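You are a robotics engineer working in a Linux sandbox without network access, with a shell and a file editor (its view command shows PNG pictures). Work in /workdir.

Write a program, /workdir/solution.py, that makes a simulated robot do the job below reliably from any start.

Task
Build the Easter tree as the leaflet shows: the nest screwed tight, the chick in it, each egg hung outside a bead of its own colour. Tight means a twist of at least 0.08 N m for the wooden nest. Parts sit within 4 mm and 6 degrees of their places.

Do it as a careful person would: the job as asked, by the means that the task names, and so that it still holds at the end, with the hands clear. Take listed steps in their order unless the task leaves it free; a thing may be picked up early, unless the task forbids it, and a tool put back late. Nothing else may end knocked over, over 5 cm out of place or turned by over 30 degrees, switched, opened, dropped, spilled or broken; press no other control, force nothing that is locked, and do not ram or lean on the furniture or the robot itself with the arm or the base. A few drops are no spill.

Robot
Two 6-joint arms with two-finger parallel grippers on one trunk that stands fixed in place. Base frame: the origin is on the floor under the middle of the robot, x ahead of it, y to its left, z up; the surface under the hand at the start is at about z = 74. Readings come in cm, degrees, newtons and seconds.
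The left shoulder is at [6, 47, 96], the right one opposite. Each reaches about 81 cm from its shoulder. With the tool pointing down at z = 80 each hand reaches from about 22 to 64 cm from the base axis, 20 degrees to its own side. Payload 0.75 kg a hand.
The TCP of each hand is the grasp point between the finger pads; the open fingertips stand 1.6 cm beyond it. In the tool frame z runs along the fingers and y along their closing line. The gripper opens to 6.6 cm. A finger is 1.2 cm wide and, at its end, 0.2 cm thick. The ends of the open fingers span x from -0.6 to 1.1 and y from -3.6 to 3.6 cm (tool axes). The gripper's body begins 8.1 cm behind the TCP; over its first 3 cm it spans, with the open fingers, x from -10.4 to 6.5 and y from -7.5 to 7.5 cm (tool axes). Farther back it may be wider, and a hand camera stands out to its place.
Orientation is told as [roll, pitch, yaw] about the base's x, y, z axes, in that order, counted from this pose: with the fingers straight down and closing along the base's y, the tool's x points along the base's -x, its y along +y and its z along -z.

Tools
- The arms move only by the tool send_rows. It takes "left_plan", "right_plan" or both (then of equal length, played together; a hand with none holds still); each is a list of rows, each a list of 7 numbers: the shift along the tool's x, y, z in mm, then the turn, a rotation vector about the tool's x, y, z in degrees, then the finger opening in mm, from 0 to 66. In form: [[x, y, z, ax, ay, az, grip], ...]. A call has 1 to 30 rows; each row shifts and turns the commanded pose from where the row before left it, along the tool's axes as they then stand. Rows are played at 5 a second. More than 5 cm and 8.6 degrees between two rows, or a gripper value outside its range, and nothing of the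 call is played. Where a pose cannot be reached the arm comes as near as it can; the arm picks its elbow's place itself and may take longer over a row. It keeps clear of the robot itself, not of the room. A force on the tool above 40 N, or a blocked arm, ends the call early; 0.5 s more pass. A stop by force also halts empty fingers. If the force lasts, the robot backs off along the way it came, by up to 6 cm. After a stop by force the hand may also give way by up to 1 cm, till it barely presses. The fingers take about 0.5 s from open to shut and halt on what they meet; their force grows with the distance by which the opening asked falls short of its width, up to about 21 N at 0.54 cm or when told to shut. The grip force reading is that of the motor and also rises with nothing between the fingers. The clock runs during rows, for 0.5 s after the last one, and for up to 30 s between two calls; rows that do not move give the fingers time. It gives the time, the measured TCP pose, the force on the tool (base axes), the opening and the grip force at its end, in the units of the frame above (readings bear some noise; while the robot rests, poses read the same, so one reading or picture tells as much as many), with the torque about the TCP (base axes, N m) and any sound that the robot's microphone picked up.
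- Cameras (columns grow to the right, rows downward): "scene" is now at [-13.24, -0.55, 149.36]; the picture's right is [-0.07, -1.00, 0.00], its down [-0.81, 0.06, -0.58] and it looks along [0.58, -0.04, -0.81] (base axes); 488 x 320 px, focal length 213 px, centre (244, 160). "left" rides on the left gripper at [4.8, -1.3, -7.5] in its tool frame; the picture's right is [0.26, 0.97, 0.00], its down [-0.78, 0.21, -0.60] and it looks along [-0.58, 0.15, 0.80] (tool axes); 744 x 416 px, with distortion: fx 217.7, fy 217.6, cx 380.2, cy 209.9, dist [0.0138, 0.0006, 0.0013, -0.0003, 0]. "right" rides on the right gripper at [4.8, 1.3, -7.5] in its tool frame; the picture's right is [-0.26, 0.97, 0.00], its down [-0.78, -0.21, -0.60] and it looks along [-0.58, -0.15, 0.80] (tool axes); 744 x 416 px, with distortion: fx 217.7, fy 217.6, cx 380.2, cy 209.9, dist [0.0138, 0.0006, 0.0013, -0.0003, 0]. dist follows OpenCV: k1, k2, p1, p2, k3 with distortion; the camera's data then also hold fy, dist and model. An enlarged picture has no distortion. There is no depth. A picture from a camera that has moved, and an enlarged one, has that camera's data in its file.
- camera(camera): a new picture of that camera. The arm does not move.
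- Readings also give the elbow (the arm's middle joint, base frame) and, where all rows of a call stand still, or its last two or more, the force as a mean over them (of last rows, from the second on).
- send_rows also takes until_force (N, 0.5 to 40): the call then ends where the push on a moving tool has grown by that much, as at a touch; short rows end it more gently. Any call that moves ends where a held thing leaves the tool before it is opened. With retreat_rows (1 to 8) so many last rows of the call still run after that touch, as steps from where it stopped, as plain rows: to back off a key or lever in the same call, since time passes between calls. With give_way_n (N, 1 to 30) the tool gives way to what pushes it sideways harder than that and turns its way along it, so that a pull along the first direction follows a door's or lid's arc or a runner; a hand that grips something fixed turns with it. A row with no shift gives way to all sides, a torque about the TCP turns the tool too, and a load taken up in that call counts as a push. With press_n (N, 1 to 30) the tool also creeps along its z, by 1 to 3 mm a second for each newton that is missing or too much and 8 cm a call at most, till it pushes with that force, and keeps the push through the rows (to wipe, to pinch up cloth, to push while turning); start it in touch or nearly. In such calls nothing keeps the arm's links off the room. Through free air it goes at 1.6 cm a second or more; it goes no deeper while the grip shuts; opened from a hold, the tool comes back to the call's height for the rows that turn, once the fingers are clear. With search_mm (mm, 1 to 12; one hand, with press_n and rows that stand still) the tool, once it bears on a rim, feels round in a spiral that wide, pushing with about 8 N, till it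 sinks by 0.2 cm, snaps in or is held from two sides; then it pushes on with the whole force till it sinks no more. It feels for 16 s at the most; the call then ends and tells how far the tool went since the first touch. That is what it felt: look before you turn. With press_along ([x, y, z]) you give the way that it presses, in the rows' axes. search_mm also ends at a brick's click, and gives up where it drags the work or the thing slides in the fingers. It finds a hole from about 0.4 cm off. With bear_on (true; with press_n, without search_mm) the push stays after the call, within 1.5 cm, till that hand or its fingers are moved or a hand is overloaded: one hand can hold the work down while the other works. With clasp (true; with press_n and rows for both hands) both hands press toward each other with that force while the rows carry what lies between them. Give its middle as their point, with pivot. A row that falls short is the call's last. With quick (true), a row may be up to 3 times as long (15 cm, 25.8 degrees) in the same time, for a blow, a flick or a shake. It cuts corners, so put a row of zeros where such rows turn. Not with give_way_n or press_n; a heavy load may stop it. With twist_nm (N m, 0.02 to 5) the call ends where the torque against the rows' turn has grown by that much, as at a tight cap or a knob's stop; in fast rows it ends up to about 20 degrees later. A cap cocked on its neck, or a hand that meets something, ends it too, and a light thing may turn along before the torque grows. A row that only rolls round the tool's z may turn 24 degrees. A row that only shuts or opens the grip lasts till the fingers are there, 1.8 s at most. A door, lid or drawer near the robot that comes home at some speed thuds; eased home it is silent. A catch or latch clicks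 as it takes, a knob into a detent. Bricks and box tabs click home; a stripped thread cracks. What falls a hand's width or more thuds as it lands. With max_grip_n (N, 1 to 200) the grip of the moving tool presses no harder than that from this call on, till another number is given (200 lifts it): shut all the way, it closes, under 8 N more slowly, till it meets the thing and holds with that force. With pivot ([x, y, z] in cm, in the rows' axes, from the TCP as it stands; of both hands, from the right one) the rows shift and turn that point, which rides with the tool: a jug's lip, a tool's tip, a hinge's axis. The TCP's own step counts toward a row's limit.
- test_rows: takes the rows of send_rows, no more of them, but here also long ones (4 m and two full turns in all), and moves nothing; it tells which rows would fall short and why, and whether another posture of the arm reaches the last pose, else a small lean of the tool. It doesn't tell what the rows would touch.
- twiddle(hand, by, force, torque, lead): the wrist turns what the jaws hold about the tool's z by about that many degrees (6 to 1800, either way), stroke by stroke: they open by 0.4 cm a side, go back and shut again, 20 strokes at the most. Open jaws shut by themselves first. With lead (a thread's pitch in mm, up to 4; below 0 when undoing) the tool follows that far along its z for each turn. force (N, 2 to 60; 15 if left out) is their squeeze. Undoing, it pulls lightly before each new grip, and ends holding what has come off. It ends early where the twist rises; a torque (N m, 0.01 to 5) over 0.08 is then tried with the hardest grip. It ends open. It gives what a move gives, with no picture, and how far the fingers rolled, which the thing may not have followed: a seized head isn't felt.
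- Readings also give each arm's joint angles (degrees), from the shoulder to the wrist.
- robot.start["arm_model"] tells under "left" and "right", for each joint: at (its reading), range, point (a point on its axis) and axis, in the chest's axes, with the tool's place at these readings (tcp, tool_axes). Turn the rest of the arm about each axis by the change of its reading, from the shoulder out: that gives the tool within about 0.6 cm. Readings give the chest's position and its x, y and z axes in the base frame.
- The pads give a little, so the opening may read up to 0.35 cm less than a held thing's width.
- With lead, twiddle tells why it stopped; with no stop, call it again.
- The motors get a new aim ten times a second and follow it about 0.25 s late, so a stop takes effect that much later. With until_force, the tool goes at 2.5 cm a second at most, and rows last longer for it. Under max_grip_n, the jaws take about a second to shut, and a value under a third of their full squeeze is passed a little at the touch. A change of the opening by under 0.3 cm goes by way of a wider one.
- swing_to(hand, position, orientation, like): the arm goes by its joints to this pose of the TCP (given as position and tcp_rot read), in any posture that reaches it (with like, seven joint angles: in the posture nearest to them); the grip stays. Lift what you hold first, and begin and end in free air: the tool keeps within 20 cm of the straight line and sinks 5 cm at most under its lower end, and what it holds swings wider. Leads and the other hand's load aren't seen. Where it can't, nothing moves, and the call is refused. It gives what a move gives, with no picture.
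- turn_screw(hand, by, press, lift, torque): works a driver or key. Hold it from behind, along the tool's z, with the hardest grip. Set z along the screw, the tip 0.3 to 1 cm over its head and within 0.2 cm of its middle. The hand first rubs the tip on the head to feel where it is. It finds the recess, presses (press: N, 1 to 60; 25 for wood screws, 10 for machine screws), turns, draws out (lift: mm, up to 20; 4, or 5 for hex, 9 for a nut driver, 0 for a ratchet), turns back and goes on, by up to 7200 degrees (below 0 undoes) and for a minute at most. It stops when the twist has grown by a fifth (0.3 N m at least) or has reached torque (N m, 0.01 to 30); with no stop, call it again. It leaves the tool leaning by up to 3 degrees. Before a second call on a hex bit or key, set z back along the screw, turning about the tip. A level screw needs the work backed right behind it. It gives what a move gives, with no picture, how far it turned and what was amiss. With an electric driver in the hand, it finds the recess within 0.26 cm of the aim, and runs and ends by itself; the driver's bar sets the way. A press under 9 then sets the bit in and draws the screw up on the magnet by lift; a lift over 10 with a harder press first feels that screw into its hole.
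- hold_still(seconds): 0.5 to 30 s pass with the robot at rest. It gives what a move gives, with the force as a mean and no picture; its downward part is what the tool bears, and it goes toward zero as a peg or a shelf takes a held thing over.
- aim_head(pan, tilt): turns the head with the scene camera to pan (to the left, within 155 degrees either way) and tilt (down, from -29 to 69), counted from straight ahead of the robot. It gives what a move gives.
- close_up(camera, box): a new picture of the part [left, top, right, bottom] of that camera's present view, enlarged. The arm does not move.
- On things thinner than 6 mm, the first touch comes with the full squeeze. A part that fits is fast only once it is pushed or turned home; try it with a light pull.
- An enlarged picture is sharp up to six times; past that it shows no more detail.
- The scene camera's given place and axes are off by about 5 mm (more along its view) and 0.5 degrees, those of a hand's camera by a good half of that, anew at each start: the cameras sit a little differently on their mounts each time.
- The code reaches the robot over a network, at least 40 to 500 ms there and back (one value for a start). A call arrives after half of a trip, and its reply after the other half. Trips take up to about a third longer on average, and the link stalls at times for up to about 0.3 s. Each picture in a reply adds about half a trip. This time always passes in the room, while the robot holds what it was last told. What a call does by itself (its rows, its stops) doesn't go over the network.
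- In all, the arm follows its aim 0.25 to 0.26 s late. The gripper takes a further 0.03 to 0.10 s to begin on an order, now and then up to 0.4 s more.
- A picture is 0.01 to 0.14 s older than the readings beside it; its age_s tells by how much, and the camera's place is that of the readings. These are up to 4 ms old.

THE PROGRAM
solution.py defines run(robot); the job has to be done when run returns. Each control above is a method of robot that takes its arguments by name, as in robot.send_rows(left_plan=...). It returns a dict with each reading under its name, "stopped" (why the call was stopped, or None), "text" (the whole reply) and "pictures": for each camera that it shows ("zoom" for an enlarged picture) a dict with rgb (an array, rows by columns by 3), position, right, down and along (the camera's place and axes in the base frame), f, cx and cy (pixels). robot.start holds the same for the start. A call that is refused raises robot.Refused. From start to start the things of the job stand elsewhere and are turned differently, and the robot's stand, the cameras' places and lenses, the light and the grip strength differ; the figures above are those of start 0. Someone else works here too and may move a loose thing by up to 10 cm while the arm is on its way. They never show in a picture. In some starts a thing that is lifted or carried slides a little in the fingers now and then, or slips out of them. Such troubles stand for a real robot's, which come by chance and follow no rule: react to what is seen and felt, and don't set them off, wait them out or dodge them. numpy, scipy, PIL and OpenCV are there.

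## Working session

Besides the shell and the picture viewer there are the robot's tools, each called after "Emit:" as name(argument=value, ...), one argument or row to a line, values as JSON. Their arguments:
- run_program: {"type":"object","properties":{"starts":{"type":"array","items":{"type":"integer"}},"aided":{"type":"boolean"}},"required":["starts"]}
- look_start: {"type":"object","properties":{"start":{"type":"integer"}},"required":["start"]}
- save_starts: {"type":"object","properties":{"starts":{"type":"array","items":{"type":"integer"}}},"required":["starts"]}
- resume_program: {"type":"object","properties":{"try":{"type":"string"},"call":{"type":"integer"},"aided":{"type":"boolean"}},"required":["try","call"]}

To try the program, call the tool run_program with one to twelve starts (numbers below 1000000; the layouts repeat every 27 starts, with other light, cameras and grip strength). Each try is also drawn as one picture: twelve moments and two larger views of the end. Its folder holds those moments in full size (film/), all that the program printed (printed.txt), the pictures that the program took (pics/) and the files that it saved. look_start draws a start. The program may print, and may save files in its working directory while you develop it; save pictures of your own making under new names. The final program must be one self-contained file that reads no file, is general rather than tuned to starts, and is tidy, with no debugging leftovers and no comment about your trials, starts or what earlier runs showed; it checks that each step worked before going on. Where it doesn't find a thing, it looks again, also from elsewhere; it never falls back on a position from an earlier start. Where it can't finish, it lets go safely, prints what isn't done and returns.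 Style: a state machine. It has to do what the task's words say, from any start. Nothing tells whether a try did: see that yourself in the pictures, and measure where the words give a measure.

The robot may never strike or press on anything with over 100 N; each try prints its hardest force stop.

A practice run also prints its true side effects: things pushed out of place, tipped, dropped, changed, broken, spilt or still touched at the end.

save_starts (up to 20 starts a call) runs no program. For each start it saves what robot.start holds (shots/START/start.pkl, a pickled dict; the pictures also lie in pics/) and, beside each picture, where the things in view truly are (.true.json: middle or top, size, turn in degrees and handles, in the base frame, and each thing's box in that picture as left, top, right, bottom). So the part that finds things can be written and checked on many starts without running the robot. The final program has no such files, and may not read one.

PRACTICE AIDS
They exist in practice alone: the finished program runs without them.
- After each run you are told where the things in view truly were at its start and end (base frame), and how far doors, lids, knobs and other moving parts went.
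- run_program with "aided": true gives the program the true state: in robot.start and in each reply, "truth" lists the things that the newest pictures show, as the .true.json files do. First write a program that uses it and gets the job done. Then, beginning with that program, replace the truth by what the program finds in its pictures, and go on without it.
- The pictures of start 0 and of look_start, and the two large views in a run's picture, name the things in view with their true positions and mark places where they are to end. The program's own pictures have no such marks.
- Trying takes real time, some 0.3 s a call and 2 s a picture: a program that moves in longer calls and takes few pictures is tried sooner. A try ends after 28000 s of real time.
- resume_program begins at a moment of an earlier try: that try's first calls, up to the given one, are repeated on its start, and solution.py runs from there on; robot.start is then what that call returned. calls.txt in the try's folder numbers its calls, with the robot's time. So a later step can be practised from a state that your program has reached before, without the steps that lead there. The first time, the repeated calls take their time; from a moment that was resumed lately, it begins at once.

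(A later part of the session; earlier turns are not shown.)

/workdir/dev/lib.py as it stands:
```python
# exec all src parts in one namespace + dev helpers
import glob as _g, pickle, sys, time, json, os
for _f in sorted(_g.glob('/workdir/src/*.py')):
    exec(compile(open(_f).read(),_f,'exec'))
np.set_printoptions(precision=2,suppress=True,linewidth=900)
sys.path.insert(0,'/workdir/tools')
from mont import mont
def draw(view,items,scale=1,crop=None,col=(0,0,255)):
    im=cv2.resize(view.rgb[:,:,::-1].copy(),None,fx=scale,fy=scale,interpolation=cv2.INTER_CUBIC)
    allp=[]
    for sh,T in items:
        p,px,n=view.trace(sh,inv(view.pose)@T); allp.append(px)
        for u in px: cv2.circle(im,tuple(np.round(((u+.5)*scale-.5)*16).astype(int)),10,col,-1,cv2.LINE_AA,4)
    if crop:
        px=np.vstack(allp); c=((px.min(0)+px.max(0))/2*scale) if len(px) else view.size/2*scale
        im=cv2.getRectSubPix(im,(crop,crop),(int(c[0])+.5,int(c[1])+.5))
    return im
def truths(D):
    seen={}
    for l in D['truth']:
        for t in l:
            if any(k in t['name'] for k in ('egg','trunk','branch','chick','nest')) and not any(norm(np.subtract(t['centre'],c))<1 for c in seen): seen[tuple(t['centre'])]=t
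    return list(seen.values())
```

View /workdir/pics/m.png

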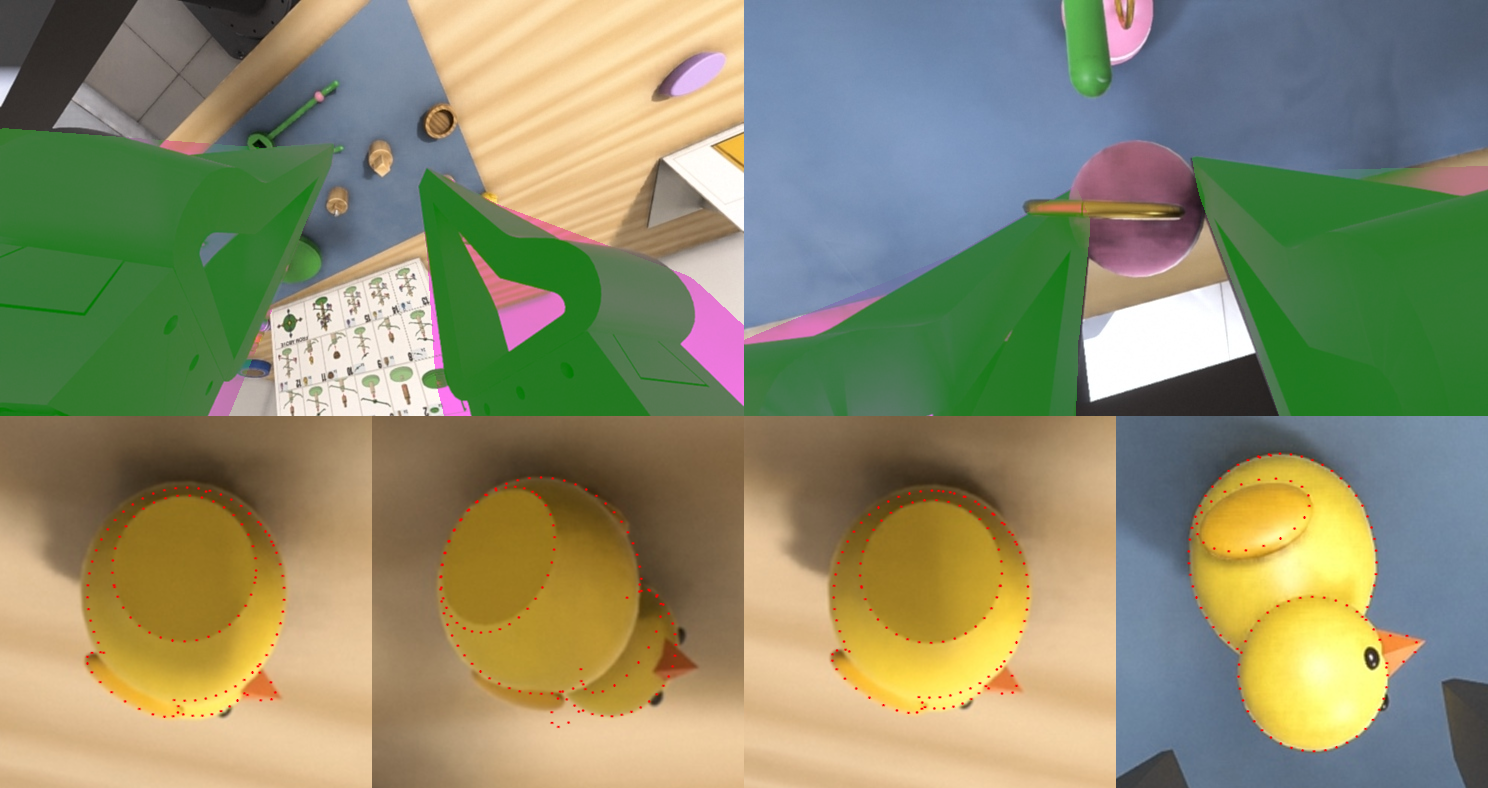

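```bash
cd /workdir; ls; wc -l src/*; cat solution.py; cat dev/harness.py
```

```text
bak
data
dev
pics
runs
shots
solution.py
src
start0
tools
   127 src/00_head.py
   230 src/10_shapes.py
   142 src/15_parts.py
   295 src/20_vision.py
   254 src/30_arm.py
   195 src/40_desk.py
   204 src/50_plan.py
   103 src/60_tree.py
   140 src/65_scene.py
   585 src/70_job.py
  2275 total
import os; os.environ['OMP_NUM_THREADS']='1'
import sys; sys.path.insert(0,'/workdir/dev')
import harness
harness.DUMP=True
def run(robot): harness.run(robot,until=lambda job,s: job.setbacks>=4 or job.efforts>12 or harness.P.t>2000)
# dev wrapper: counts calls, checkpoints the job at each state, logs, saves overlays of fits
import lib, sys, time, pickle, os, json, traceback, numpy as np, cv2
from lib import *
class Proxy:
    def __init__(s,r,n=0): s.r=r; s.n=n; s.start=r.start; s.Refused=r.Refused; s.t=0; s.last=None
    def __getattr__(s,k):
        f=getattr(s.r,k)
        def g(**a):
            rep=f(**a); s.n+=1; s.t=rep.get('t',s.t); s.last=rep
            if k not in('close_up','camera'):
                extra=[l for l in rep['text'].split('\n') if not l.startswith(('t:','left_','right_','chest','head pan','truth','stopped')) and 'joints allow' not in l and 'stops so far' not in l]
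                if rep['stopped'] or ''.join(extra): log('   <',k,{x:y for x,y in a.items() if 'plan' not in x},rep['stopped'],'|'.join(extra)[:400])
            return rep
        return g
P=None; DUMP=False
def log(*a):
    with open('log.txt','a') as f: print('%d'%P.n,*a,file=f)
lib.log=log
def shared():
    d={k:v for k,v in vars(lib).items() if isinstance(v,(Kind,Shape))}
    for c in BRANCHES: d['B'+c]=BRANCHES[c]; d['E'+c]=EGGS[c]
    for k,v in list(d.items()):
        if isinstance(v,Kind): d[k+'.s']=v.shape
    return d
def light(v): return dict(rgb=v.rgb,f=v.f,cx=v.centre[0]+.5,cy=v.centre[1]+.5,position=v.pose[:3,3],along=v.pose[:3,2],down=v.pose[:3,1])
def dump(o,f):
    ids={id(v):k for k,v in shared().items()}
    class Pk(pickle.Pickler):
        def persistent_id(s,x): return 'robot' if isinstance(x,Proxy) else ids.get(id(x))
        def reducer_override(s,x):
            if isinstance(x,View): d=light(x); d['rgb']=cv2.imencode('.jpg',x.rgb,[1,97])[1]; return unlight,(d,np.packbits(x.hidden))
            return NotImplemented
    with open(f,'wb') as h: Pk(h).dump(o)
def unlight(d,h):
    d['rgb']=cv2.imdecode(d['rgb'],1); v=View(d); v.hidden=np.unpackbits(h)[:v.hidden.size].reshape(v.hidden.shape)>0; return v
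def load(f,robot=None):
    d=shared(); d['robot']=robot
    class U(pickle.Unpickler):
        def persistent_load(s,k): return d[k]
    return U(open(f,'rb')).load()
def overlay(items,name):
    ims={}
    for v,sh,T in items:
        im=ims.setdefault(id(v.rgb),v.rgb[:,:,::-1].copy())
        for u in v.trace(sh,T)[1]: cv2.circle(im,tuple(np.round(u*16).astype(int)),12,(0,0,255),-1,cv2.LINE_AA,4)
    os.makedirs('ov',exist_ok=True); DUMP and dump(items,'ov/%04d_%s.pkl'%(P.n,name)); H=max(i.shape[0] for i in ims.values())
    cv2.imwrite('ov/%04d_%s.jpg'%(P.n,name),np.hstack([np.pad(i,((0,H-i.shape[0]),(0,0),(0,0))) for i in ims.values()]))
def patch():
    best=Fit.best.__func__
    def b(cls,scene,*a,**k):
        f=best(cls,scene,*a,**k); who=sys._getframe(1).f_code.co_name
        log('   fit',who,'sup %.2f n %d'%(f.support,f.count),np.round(f.shares,1) if len(f.shares)>1 else '',f.x); overlay(scene(f.x),who); return f
    Fit.best=classmethod(b)
    ref=Desk.refine
    def r(s,views,part,*a,**k):
        p0=part.pose; o=ref(s,views,part,*a,**k); who=sys._getframe(1).f_code.co_name
        if who=='locate' or who=='has_gone' and (o.support<.4 or norm(offset(p0,o.pose)[:3])>.5):
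            log('   fit',who,o.kind.name,'sup %.2f'%o.support,offset(p0,o.pose))
            if who=='locate': overlay([(v,o.shape,inv(v.pose)@o.pose) for v in views],who)
        return o
    Desk.refine=r
    fi=Desk.find
    def f(s,views,missing,*a,**k):
        fi(s,views,missing,*a,**k)
        if missing:
            log('   find','; '.join(p.kind.name+(' NONE' if p.pose is None else ' %s t%d m%.0f'%(np.round(p.heart[:2]),tilt_of(p.pose),p.merit)) for p in missing))
            it=[(v,p.shape,inv(v.pose)@p.pose) for p in missing+[s.mat] if p.pose is not None for v in views]; overlay(it,'find')
    Desk.find=f
def run(robot,resume=None,state=None,until=None,extra=None):
    global P
    P=Proxy(robot); patch()
    if resume:
        P.n=int(resume.split('/')[-1][:4]); import glob
        job,name=load(sorted(glob.glob('/workdir/runs/'+resume.replace('/','/ck/')+'*'))[-1],P); name=state or name
        for a in job.arms:
            if a.side+'_position' in robot.start: a.read(robot.start)
    else: job,name=Job(P),'prepare'
    os.makedirs('ck',exist_ok=True)
    if extra: return extra(job,P)
    st=getattr(job,name); k=0
    while st:
        k+=1; dump((job,st.__name__),'ck/%04d_%03d_%s'%(P.n,k,st.__name__))
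        info=''
        if st.__name__=='approach':
            T=job.station.pose@job.grasp.tool; T0=job.part.pose@job.grasp.tool
            info='%s %s at %s t%d w%.1f p%d tool h%d t%d -> %s %s t%d tool h%d t%d'%(job.arm.side,job.part.kind.name,np.round(job.part.heart[:2]),tilt_of(job.part.pose),job.grasp.width,job.grasp.pitch,heading(T0[:3,2]),180-tilt_of(T0),job.station.action,np.round(job.station.pose[:2,3]),tilt_of(job.station.pose),heading(T[:3,2]),180-tilt_of(T))
        log('%s t=%.0f cpu=%.0f'%(st.__name__.upper(),P.t,time.process_time()),info)
        if until and until(job,st.__name__): break
        try: st=job.step(st) if hasattr(job,'step') else st()
        except Exception: log(traceback.format_exc()); print(traceback.format_exc()[-600:]); break
    log('END built',len(job.tree.parts)-1)
lib.print=lambda *a:(log('!!',*a))
```

```bash
cd /workdir; cat src/70_job.py
```

```text
# ---------------------------------------------------------------- the job

TIGHT, WRIST_FRICTION, STROKE = 0.08, 0.035, 150
TREE_HEIGHT, PATIENCE = 27.2, 24


class Job:
    """The state machine: each state is a method that returns the next one."""

    def __init__(self, robot):
        self.robot = robot
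        self.arms = self.right, self.left = Arm(robot, "right"), Arm(robot, "left")
        self.scene = self.tree = None
        self.arm, self.part, self.grasp, self.station = self.right, None, None, None
        self.held = None  # the part's pose in the tool frame
        self.origin = None  # where the part was taken from
        self.efforts = self.setbacks = self.strokes = 0
        self.bearing = 0.0

    def step(self, state):
        try:
            return state()
        except (Setback, self.robot.Refused) as trouble:
            print("Setback:", trouble)
            self.efforts, self.setbacks = self.efforts + 1, self.setbacks + 1
            return self.recover if self.efforts < PATIENCE + 4 else self.finish

    def prepare(self):
        for arm in self.arms:
            arm.follow([arm.rest], 4)
            arm.calibrate_camera()
        self.scene = Scene(self.robot)
        self.tree = self.scene.tree
        return self.survey

    def survey(self):
        for arm in self.arms:
            self.park(arm)
        self.scene.survey()
        if any(arm.sights < 3 for arm in self.arms):
            return self.calibrate
        return self.choose if self.tree.to_do else self.finish

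    def calibrate(self):
        """Each arm looks at the mat from several sides to learn its errors."""
        obstacles = self.scene.obstacles()
        for arm in self.arms:
            middle = apply(self.scene.desk.pose, (0, -14 if arm is self.right else 22, 0))
            bearing = heading(middle - arm.shoulder) + 3 * self.setbacks
            for swing, reach, height, skew, pitch in ((0, 40, 24, 0, 0), (-18, 46, 17, 40, 30), (10, 50, 24, -45, 45),
                                                      (8, 48, 15, 50, -10), (-5, 55, 17, 45, 55), (0, 36, 16, -50, 0)):
                point = np.r_[(arm.shoulder + reach * level(bearing + swing))[:2], MAT_TOP + height]
                q = arm.joints_for(Grasp(point, 0, bearing + swing + skew + 90, -pitch, 0).tool)
                if arm.room(q) > 0 and obstacles.arm_gap(arm, q[None], arm.opening)[0] > 2.4:
                    self.travel(arm, q)
                    self.scene.orient(arm, 1 + 12 / (1 + arm.sights) ** 2)
            if arm.sights < 3:
                raise Setback(f"the {arm.side} camera does not show the mat")
        return self.choose

    def recover(self):
        """After a setback: puts down what is still in the fingers, then looks at everything anew."""
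        arm, part = self.arm, self.part
        if self.scene is None:
            return self.prepare
        if self.held is not None and arm.width > 0.5:
            part.pose = arm.tool @ self.held
            self.back_out()
            self.weigh_up()
            self.station = self.cheapest(self.scene.spots(part)) or Station(self.origin)
            self.go(arm, self.station.way[0] @ inv(self.held))
            return self.set_down
        if self.held is not None:
            arm.grip(self.grasp.opening)
            self.held = None
            part.lose()
        return self.survey

    def back_out(self):
        """Takes a held part out of the tree the way it went in."""
        if norm(self.miss()[:3]) < norm(offset(self.station.pose, self.station.way[0])[:3]) - 0.5:
            self.arm.glide(*(pose @ inv(self.held) for pose in self.station.way[::-1]), pace=0.4, touching=True)

    def finish(self):
        with contextlib.suppress(Setback, self.robot.Refused):
            if self.held is not None:
                drop = apply(self.arm.tool @ self.held, self.part.shape.skin)[:, 2].min() - MAT_TOP
                self.arm.follow(self.arm.line(self.arm.tool, raised(self.arm.tool, -drop)), 0.4,
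                                touching=True, until_force=10)
                self.let_go()
            for arm in self.arms if self.scene else ():
                self.park(arm)
        to_do = self.tree.to_do if self.tree else LEAFLET_STEPS
        print("Not done: " + ", ".join(kind.name for kind in to_do) if to_do else "The Easter tree is built.")

    # ------------------------------------------------ moving through the air

    def travel(self, arm, q):
        self.park(self.left if arm is self.right else self.right)
        if self.held is None:
            way = self.scene.obstacles().route(arm, q)
        else:
            balls = self.part.kind.balls
            way = self.scene.obstacles(self.part).route(arm, q, np.c_[apply(self.held, balls[:, :3]), balls[:, 3]])
        arm.follow(way, 3.5)
        arm.slack = np.eye(4)

    def go(self, arm, tool):
        self.travel(arm, arm.joints_for(arm.slack @ tool))

    def park(self, arm):
        if np.abs(arm.q - arm.rest).max() > 5:
            arm.follow(self.scene.obstacles().route(arm, arm.rest), 4)
            arm.slack = np.eye(4)

    # ------------------------------------------------ choosing the next move

    def choose(self):
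        self.efforts += 1
        if self.efforts > PATIENCE:
            return self.finish
        if len(self.tree.parts) == 1 and self.site_cost(self.tree.base.pose) > 1.0:
            return self.choose_site
        if self.strokes and self.part.pose is not None:
            return self.return_to_nest
        parts = sorted(self.scene.lying_about(self.tree.to_do[0]),
                       key=lambda part: (part is not self.part, norm(part.heart - self.right.shoulder)))
        for part in parts:
            if self.adopt(part, self.move_for(part, self.tree.stations(self.liking))):
                return self.approach
        return self.make_room if parts else self.search

    def liking(self, arm, grasp, tool):
        """What a grasp costs at the tree, where both cameras should see the joint."""
        kind = self.tree.to_do[0]
        if arm is not self.right:
            return np.inf
        if kind is BOWL:
            return 0 if norm(grasp.tool[:2, 3]) < 0.25 and tilt_of(tool) > 174 else np.inf
        hiding = max(0.0, 1 - angle_between(tool[:3, 2], tool[:3, 3] - self.scene.head.pose[:3, 3]) / 45)
        if isinstance(kind, Egg):
            return 0.5 * hiding
        lean = np.degrees(np.arcsin(-tool[2, 0]))
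        return 1.5 * hiding + abs(lean - (45 if isinstance(kind, Trunk) else 20)) / 40

    def move_for(self, part, goals, ignored=(), grasps=None):
        """The first move that takes a part toward a goal. A grasp at hand is liked; after setbacks others get a turn."""
        random = np.random.default_rng(self.setbacks)

        def liking(arm, _, tool):
            return min(norm(tool[:3, :3] - arm.tool[:3, :3]).sum() + norm(tool[:3, 3] - arm.tool[:3, 3]) / 30,
                       0.8) + 0.25 * min(self.setbacks, 4) * random.random()

        spots = [] if grasps or part.kind is FOOT else self.scene.spots(part)
        return next_move(self.arms, grasps or part.kind.grasps, Station(part.pose, liking=liking), spots, goals,
                         self.scene.obstacles(part, *ignored))

    def adopt(self, part, move):
        if move:
            self.part, (self.arm, self.grasp, self.station) = part, move
        return bool(move)

    def make_room(self):
        """Finds the loose parts that keep the hand from the next one or from its place, and moves one away."""
        scene, kind = self.scene, self.tree.to_do[0]
        for part in scene.lying_about(kind):
            goals = self.tree.stations(self.liking)
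            ends = np.array([part.heart] + [goal.pose[:3, 3] for goal in goals])
            blocking = sorted((other for other in scene.lying_about() if other is not part),
                              key=lambda other: norm(ends - other.heart).min())[:6]
            if self.move_for(part, goals, blocking):
                for other in blocking[::-1]:
                    if self.move_for(part, goals, [one for one in blocking if one is not other]):
                        blocking.remove(other)
                for other in blocking:
                    shun = [Thing(BASE, shift(*point)) for point in (other.heart, *thinned(ends, 3))]
                    if self.adopt(other, self.move_for(other, scene.spots(other, shun))):
                        return self.approach
        return self.shuffle

    def shuffle(self):
        """Where no proper grasp gets at the next part, a pinch may take it to a handier spot."""
        for part in self.scene.lying_about(self.tree.to_do[0]):
            spots = [spot for spot in self.scene.spots(part, [Thing(BASE, shift(*part.heart))])
                     if abs(tilt_of(spot.pose) - tilt_of(part.pose)) < 60]
            if self.adopt(part, self.move_for(part, spots, grasps=part.pinches())):
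                return self.approach
            part.lose()
        return self.search

    def search(self):
        """Looks for the next part with the hands' cameras, from above the mat and round it."""
        scene, kind = self.scene, self.tree.to_do[0]
        places = apply(scene.desk.pose, grid((-12, 2, 16), np.arange(-48, 49, 16), [0]))
        likely = [part.last_seen for part in scene.missing() if part.kind is kind and part.last_seen is not None]
        for place in places[np.argsort(cKDTree(likely or [self.tree.base.heart]).query(places)[0])]:
            arm = self.right if place[1] < 0 else self.left
            q = self.lookout(arm, place + np.random.default_rng(self.efforts).uniform(-3, 3, 3))
            if q is not None:
                self.travel(arm, q)
                arm.grip(6.6)
                scene.orient(arm)
                view = panorama(self.robot, arm.camera(), place + grid((-14, 14), (-14, 14), [0]), arm.side, 420)
                scene.desk.find([view.behind(arm.body()[:1], 5)], scene.missing(), scene.known(),
                                lambda spots: norm(spots - place) < 17)
                if scene.lying_about(kind):
                    return self.choose
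        for part in scene.loose:
            if part.kind.colour == kind.colour:
                part.lose()
        scene.desk.mirages.clear()
        raise Setback(f"the {kind.name} is nowhere in view")

    def lookout(self, arm, place):
        """Joint angles at which a hand's camera looks down on a place, as steeply as the arm can."""
        bearing, obstacles = heading(place - arm.shoulder), self.scene.obstacles()
        for slant, swing, away in itertools.product((0, 15, 30, 45), (0, -30, 30, -60, 60), (30, 36)):
            along = apply(turn(*-slant * level(bearing + swing + 90)), -UP)
            tools = [frame(place - away * along, along, level(down)) @ inv(arm.mount) for down in range(5, 360, 30)]
            q = arm.joints_for(np.array(tools))
            q = q[(arm.room(q) > 3) & (obstacles.arm_gap(arm, q, 6.6) > 2.4)]
            if len(q):
                return q[norm(q - arm.q).argmin()]
        return None

    def site_cost(self, pose):
        """How unhandy a place of the base is: the right hand has to stand upright over the nest
        and get at every branch, which it does best if none points straight away from it."""
        above = frame(pose[:3, 3] + (TREE_HEIGHT + BACK_OFF) * UP, -UP, (0, 1, 0))
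        skew = abs(wrap(heading(pose[:3, 0]) - heading(pose[:3, 3] - self.right.shoulder), 180))
        return max(0, 45 - self.right.joints_for(above)[2]) ** 2 / 50 + (skew - 51) ** 2 / 70

    def choose_site(self):
        scene, base, desk = self.scene, self.tree.base, self.scene.desk
        if self.site_cost(base.pose @ turn(0, 0, 90)) <= 1.0:
            base.pose = base.pose @ turn(0, 0, 90)
            return self.choose
        others = scene.lying_about()
        skins = [cKDTree(apply(part.pose, part.shape.skin)[:, :2]) for part in others]
        sites = []
        for step in grid(np.arange(-16, 8), np.arange(-16, 10), [0]):
            pose = min((shift(*step) @ base.pose @ turn(0, 0, yaw) for yaw in range(-45, 135, 5)),
                       key=lambda T: self.site_cost(T) + abs(wrap(heading(T[:3, 0]) - heading(base.pose[:3, 0]), 90)) / 100)
            track = np.linspace(base.pose[:3, 3], pose[:3, 3], 6)[1:]
            if self.site_cost(pose) < 0.6 and desk.beside_racks(track).min() > 8 and desk.beyond_mat(track).max() < -7.5:
                blocking = [part for part, skin in zip(others, skins) if skin.query(track[:, :2])[0].min() < 7.8]
                sites.append((self.site_cost(pose) + norm(step) / 8 + 2 * len(blocking), pose, track, blocking))
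        for _, pose, track, blocking in sorted(sites, key=lambda site: site[0])[:12]:
            shun = [Thing(BASE, shift(*point)) for point in track]
            if any(self.adopt(part, self.move_for(part, scene.spots(part, shun))) for part in blocking):
                return self.approach
            way = offset(base.pose, pose)
            site = Station(slid(base.pose, (*way[:2], wrap(way[5], 90))), action="slide")
            if not blocking and self.adopt(base, self.move_for(base, [site])):
                return self.approach
        raise Setback("there is no way to draw the base near")

    # ------------------------------------------------ picking up and putting down

    def approach(self):
        arm, part, grasp = self.arm, self.part, self.grasp
        arm.opening = grasp.opening
        self.go(arm, part.pose @ grasp.tool @ shift(0, 0, -BACK_OFF))
        self.scene.orient(arm, covers=[part])
        seen = self.scene.locate(arm, part, grasp.point, 0.7, thorough=True)
        if seen.support < 0.4:
            if part is not self.tree.base:
                self.scene.desk.mirages.append(copy.copy(part))
                part.lose()
            raise Setback(f"the {part.kind.name} is not where it was seen")
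        change = offset(part.pose @ grasp.tool, seen.pose @ grasp.tool)
        part.pose = seen.pose
        return self.take if norm(change[:3]) < 0.8 and norm(change[3:]) < 9 else self.choose

    def take(self):
        arm, part, grasp = self.arm, self.part, self.grasp
        arm.glide(part.pose @ grasp.tool @ shift(0, 0, -5), part.pose @ grasp.tool @ shift(0, 0, -2.5), wait=1)
        seen = self.scene.locate(arm, part, grasp.point, 0.4)
        if seen.support < 0.3:
            arm.glide(arm.tool @ shift(0, 0, -4))
            raise Setback(f"the {part.kind.name} has moved")
        part.pose = self.origin = seen.pose
        arm.settle(part.pose @ grasp.tool, within=0.15)
        arm.grip(0)
        if abs(arm.width + 0.1 - grasp.width) > (0.45 if grasp.firm else 1.5):
            self.let_go()
            raise Setback(f"the fingers missed the {part.kind.name}")
        if part is self.tree.base:
            return self.slide
        self.held = inv(arm.tool) @ part.pose
        self.held[1, 3] -= apply(self.held, grasp.point)[1]
        arm.glide(raised(arm.tool, LIFT), pace=1.2)
        return self.carry

    def slide(self):
        """Draws the base over the mat by its peg."""
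        arm, base = self.arm, self.tree.base
        hold = inv(base.pose) @ arm.tool
        for _ in range(2):
            arm.glide(self.station.pose @ hold, pace=0.7, wait=2, touching=True)
        base.pose = arm.tool @ inv(hold)
        self.tree.straighten()
        self.let_go()
        return self.survey

    def let_go(self):
        arm = self.arm
        arm.relax()
        arm.grip(self.grasp.opening)
        self.held = None
        arm.glide(arm.tool @ shift(0, 0, -BACK_OFF), pace=1.5)

    def weigh_up(self):
        """Finds how the part sits in the fingers."""
        arm, part, point = self.arm, self.part, shift(*self.grasp.point)
        if arm.width < 0.5:
            raise Setback(f"the {part.kind.name} has slipped out")
        points = apply(self.held, part.shape.skin)
        view = arm.picture(apply(arm.tool, points[norm(points) < 9]), 1.0)

        def held(x):
            return nudged(self.held @ point, x) @ inv(point)

        for spread in ([0.3, 0.06, 0.3, 4, 8, 4], [0.6, 0.1, 0.6, 8, 20, 8]):
            fit = Fit.best(lambda x: [(view, part.shape, inv(arm.mount) @ held(x))], spread, 0.4, 0.6)
            self.held = held(fit.x) if fit.support > 0.3 else self.held
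            if fit.support > 0.55:
                break
        part.pose = arm.tool @ self.held

    def cheapest(self, stations):
        """The best of some stations for the part as it sits in the fingers, if the arm gets to any."""
        grasp, obstacles = copy.copy(self.grasp), self.scene.obstacles(self.part)
        grasp.tool = inv(self.held)
        for station in stations:
            station.reckon([self.arm], [grasp], self.scene.desk)
            station.check([self.arm], [grasp], obstacles)
        return min((station for station in stations if np.isfinite(station.costs[0, 0])),
                   key=lambda station: station.costs[0, 0], default=None)

    def carry(self):
        """Takes the part to the start of its way in; if it has slid in the fingers, to a station that suits."""
        arm = self.arm
        for _ in range(4):
            self.weigh_up()
            point = shift(*self.grasp.point)
            slip = offset(inv(self.grasp.tool) @ point, self.held @ point)
            if norm(slip[:3]) > 0.45 or norm(slip[3:]) > 7:
                goals = [self.station] if self.station.action == "set_down" else self.tree.stations(self.liking)
                self.station = (self.cheapest(goals) or self.cheapest(self.scene.spots(self.part))
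                                or Station(self.origin))
            way = offset(self.part.pose, self.station.way[0])
            if norm(way[:3]) < 1.2 and norm(way[3:]) < 8:
                return getattr(self, self.station.action)
            self.go(arm, self.station.way[0] @ inv(self.held))
        raise Setback(f"the {self.part.kind.name} does not keep still in the fingers")

    def set_down(self):
        arm = self.arm
        self.part.pose = arm.tool @ self.held
        self.scene.orient(arm)
        arm.glide(self.over_station(1.2))
        self.weigh_up()
        arm.glide(self.over_station(0.6), self.over_station(-0.25), pace=0.3, wait=1, touching=True)
        if self.miss()[2] > 0.6 or norm(self.miss()[3:5]) > 5:
            raise Setback(f"the {self.part.kind.name} does not get down onto the mat")
        self.part.pose = self.station.pose
        self.let_go()
        return self.survey

    # ------------------------------------------------ joining

    def gauge(self, doubt=1.0):
        """Finds with both cameras how the part, held or let go, stands to the tree; tells how well it shows."""
        arm, part, tree = self.arm, self.part, self.tree
        tool, point, marks = arm.tool, shift(*self.grasp.point), tree.landmarks()
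        if self.held is not None:
            if arm.width < 0.5:
                raise Setback(f"the {part.kind.name} has slipped out")
            part.pose = tool @ self.held
        held, things = inv(tool) @ part.pose, (part, tree.base, *marks)
        points = np.vstack([apply(thing.pose, thing.shape.skin) for thing in things])
        near = points[np.minimum(norm(points - apply(self.station.pose, part.kind.heart)), norm(points - part.heart)) < 5.5]
        hand = arm.picture(near, 0.7)
        head = close_up(self.robot, "scene", self.scene.head, near).behind(arm.body(), 4)
        sights = [(k, view.behind([other for other in (part, *tree.parts) if other.heart[2] > thing.heart[2]]), thing)
                  for k, view in enumerate((hand, head)) for thing in things]

        def poses(x):
            found = tree.swayed(x[12:], marks)
            found[arm] = nudged(tool, x[:6])
            found[part] = found[arm] @ nudged(held @ point, x[6:12]) @ inv(point)
            return found

        def scene(x):
            found = poses(x)
            cameras = inv(found[arm] @ arm.mount), inv(head.pose)
            return [(view, thing.shape, cameras[k] @ found[thing]) for k, view, thing in sights]

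        spread = [0.2, 0.2, 0.2, 0.4, 0.4, 0.4, 0.12, 0.06, 0.12, 2, 3, 2, 0.15, 0.15, 1.0, 0.6, 0.6]
        fit = Fit.best(scene, doubt * np.array(spread + [0.08, 0.08, 2] * len(marks)), 0.5 * doubt, 0.6)
        found = poses(fit.x)
        arm.pin(found[arm])
        tree.place(found)
        part.pose = found[part]
        if self.held is not None:
            self.held = inv(arm.tool) @ part.pose
        return max(share for share, (_, _, thing) in zip(fit.shares, sights) if thing is part)

    def miss(self):
        """The nudge from the part's station to where the part is."""
        return offset(self.station.pose, self.part.pose if self.held is None else self.arm.tool @ self.held)

    def over_station(self, height, aside=(0, 0, 0)):
        """The tool's pose that has the held part so high above its station."""
        return raised(slid(self.station.pose, aside), height) @ inv(self.held)

    def seat(self):
        """Leads the part's hole onto the peg; where it lands on the peg, lifts it and aims anew."""
        arm, mouth = self.arm, self.tree.mouth()
        self.gauge()
        for attempt in range(14):
            aside = 0.04 * max(attempt - 2, 0) ** 0.5 * level(137.5 * attempt)
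            arm.glide(self.over_station(mouth + 0.5, aside), pace=0.6, wait=1, touching=True)
            self.gauge(0.5)
            arm.settle(self.over_station(mouth + 0.15, aside), self.held[:3, 3], 0.07)
            log('   before', self.miss())
            arm.glide(self.over_station(mouth - 0.7, aside), pace=0.2, wait=1, touching=True)
            self.gauge(0.7)
            log('   attempt', attempt, self.miss())
            if self.miss()[2] < mouth - 0.4:
                return self.push_home
        raise Setback(f"the {self.part.kind.name} does not go onto the peg")

    def push_home(self):
        for _ in range(6):
            self.arm.glide(self.over_station(max(self.miss()[2] - 1.3, -0.3)), pace=0.3, wait=1, touching=True)
            self.gauge(0.7)
            log('   push', self.miss(), self.arm.force)
            if self.miss()[2] < 0.17:
                break
        self.let_go()
        return self.inspect

    def screw(self):
        """Sets the nest on the stud with the wrist wound back."""
        arm = self.arm
        arm.roll(-STROKE)
        self.held = self.held @ turn(0, 0, -self.miss()[5])
        self.scene.look_at_tree(arm)
        self.bearing = heading(self.tree.branches[0].pose[:3, 0])
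        self.gauge()
        for _ in range(8):
            arm.glide(self.over_station(1.3), pace=0.6, wait=1, touching=True)
            self.gauge(0.5)
            arm.settle(self.over_station(0.9), self.held[:3, 3], 0.07)
            arm.glide(self.over_station(0.3), pace=0.2, wait=1, touching=True)
            self.gauge(0.7)
            log('   attempt', self.miss())
            if norm(self.miss()[:2]) < 0.15 and self.miss()[2] < 0.8:
                return self.wind
        raise Setback("the nest does not go onto the stud")

    def return_to_nest(self):
        """Gets the open fingers round the nest again when it is already on its thread."""
        arm = self.arm
        arm.opening = self.grasp.opening
        self.go(arm, self.station.pose @ self.grasp.tool @ shift(0, 0, -4))
        self.gauge()
        arm.glide(self.station.pose @ self.grasp.tool)
        return self.regrip

    def wind(self):
        """One stroke of the wrist and, unless the twist has risen, a new grip."""
        arm = self.arm
        self.strokes += 1
        if self.strokes > 25:
            raise Setback("the nest does not go down its thread")
        arm.grip(0, 10)
        if arm.roll(STROKE, 6, twist_nm=0.06)["stopped"] and arm.width > 3.8:
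            return self.tighten
        return self.regrip

    def regrip(self):
        arm = self.arm
        arm.grip(self.grasp.opening)
        self.held = None
        arm.roll(-STROKE)
        self.gauge(0.7)
        log('   regrip', self.miss(), apply(inv(arm.tool), self.part.pose[:3, 3]))
        arm.settle(frame(apply(self.part.pose, self.grasp.tool[:3, 3]), -UP, arm.tool[:3, 1]), within=0.1)
        arm.relax()
        return self.wind

    def tighten(self):
        """Turns on in small steps till the twist is well above the one asked for."""
        arm = self.arm
        arm.grip(0)
        while arm.q[5] < STROKE + 15:
            before = arm.twist
            arm.roll(arm.aim[5] + 2, 1)
            log('   twist', arm.q[5], arm.twist, arm.aim[5] - arm.q[5])
            if (before + arm.twist) / 2 > WRIST_FRICTION + 1.7 * TIGHT:
                return self.untwist
        return self.regrip

    def untwist(self):
        """Tightening has taken up the play of all the pegs; turns the stack back to the middle of it."""
        arm, top = self.arm, self.tree.branches[-1]
        for most in (10, 7, 4):
            self.scene.look_at_tree(arm)
            twisted = wrap(self.bearing - heading(top.pose[:3, 0]), 90)
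            log('   twisted', twisted, arm.twist, [wrap(heading(p.pose[:3, 0]), 90).round(1).item() for p in self.tree.branches])
            if twisted < 1.5 or arm.twist < -WRIST_FRICTION - TIGHT / 2:
                break
            arm.roll(arm.q[5] - min(twisted, most), 1)
        self.let_go()
        return self.inspect

    def nestle(self):
        """Lowers the chick into the nest."""
        arm = self.arm
        self.gauge()
        for _ in range(6):
            arm.glide(self.over_station(1.4), pace=0.6, wait=1, touching=True)
            self.gauge(0.7)
            arm.settle(self.over_station(0.7), self.held[:3, 3], 0.08)
            arm.glide(self.over_station(-0.15), pace=0.2, wait=1, touching=True)
            self.gauge(0.7)
            log('   attempt', self.miss())
            if norm(self.miss()[:3]) < 0.25:
                break
        self.let_go()
        return self.inspect

    def hang(self):
        """Leads the egg's ring over the tip of the branch and down to the bead."""
        arm, station, ring = self.arm, self.station, RING_HEIGHT * UP
        self.gauge()
        for k in range(len(station.way)):
            for _ in range(4):
                arm.settle(station.way[k] @ inv(self.held), apply(self.held, ring), 0.15)
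                self.gauge(0.7)
                log('   way', apply(self.part.pose, ring) - apply(station.way[k], ring), offset(station.way[k], self.part.pose)[3:])
                if norm(apply(self.part.pose, ring) - apply(station.way[k], ring)) < 0.35:
                    break
            else:
                raise Setback(f"the {self.part.kind.name} does not go onto its branch")
        arm.glide(self.over_station(0), self.over_station(-0.45), pace=0.4, wait=1, touching=True)
        self.gauge(0.7)
        log('   hung', self.miss())
        self.let_go()
        self.part.pose = self.tree.hanging(self.part)
        self.station = Station(self.part.pose, anchor=station.anchor)
        return self.inspect

    def inspect(self):
        """Checks that the part has stayed in its place without the fingers."""
        part = self.part
        for doubt in (1.0, 2.0):
            seen, miss = self.gauge(doubt), self.miss()
            log('   inspect', round(seen, 2), miss)
            if isinstance(part.kind, Egg):
                anchor = self.station.anchor
                out, aside, up = np.abs(apply(inv(anchor.pose) @ part.pose, RING_HEIGHT * UP))
                placed = -3.0 < out - anchor.kind.half < -1.2 and max(aside, up) < 0.65
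            else:
                placed = norm(miss[:3]) < 0.35 and tilt_of(part.pose) < 5
            if placed and seen > 0.35:
                self.scene.loose.remove(part)
                self.tree.parts.append(part)
                self.tree.straighten()
                self.efforts = self.setbacks = self.strokes = 0
                return self.choose if self.tree.to_do else self.survey
            self.robot.hold_still(seconds=2)
        if seen <= 0.35:
            part.lose()
        raise Setback(f"the {part.kind.name} does not sit in its place")


def run(robot):
    job = Job(robot)
    state = job.prepare
    while state:
        state = job.step(state)
```

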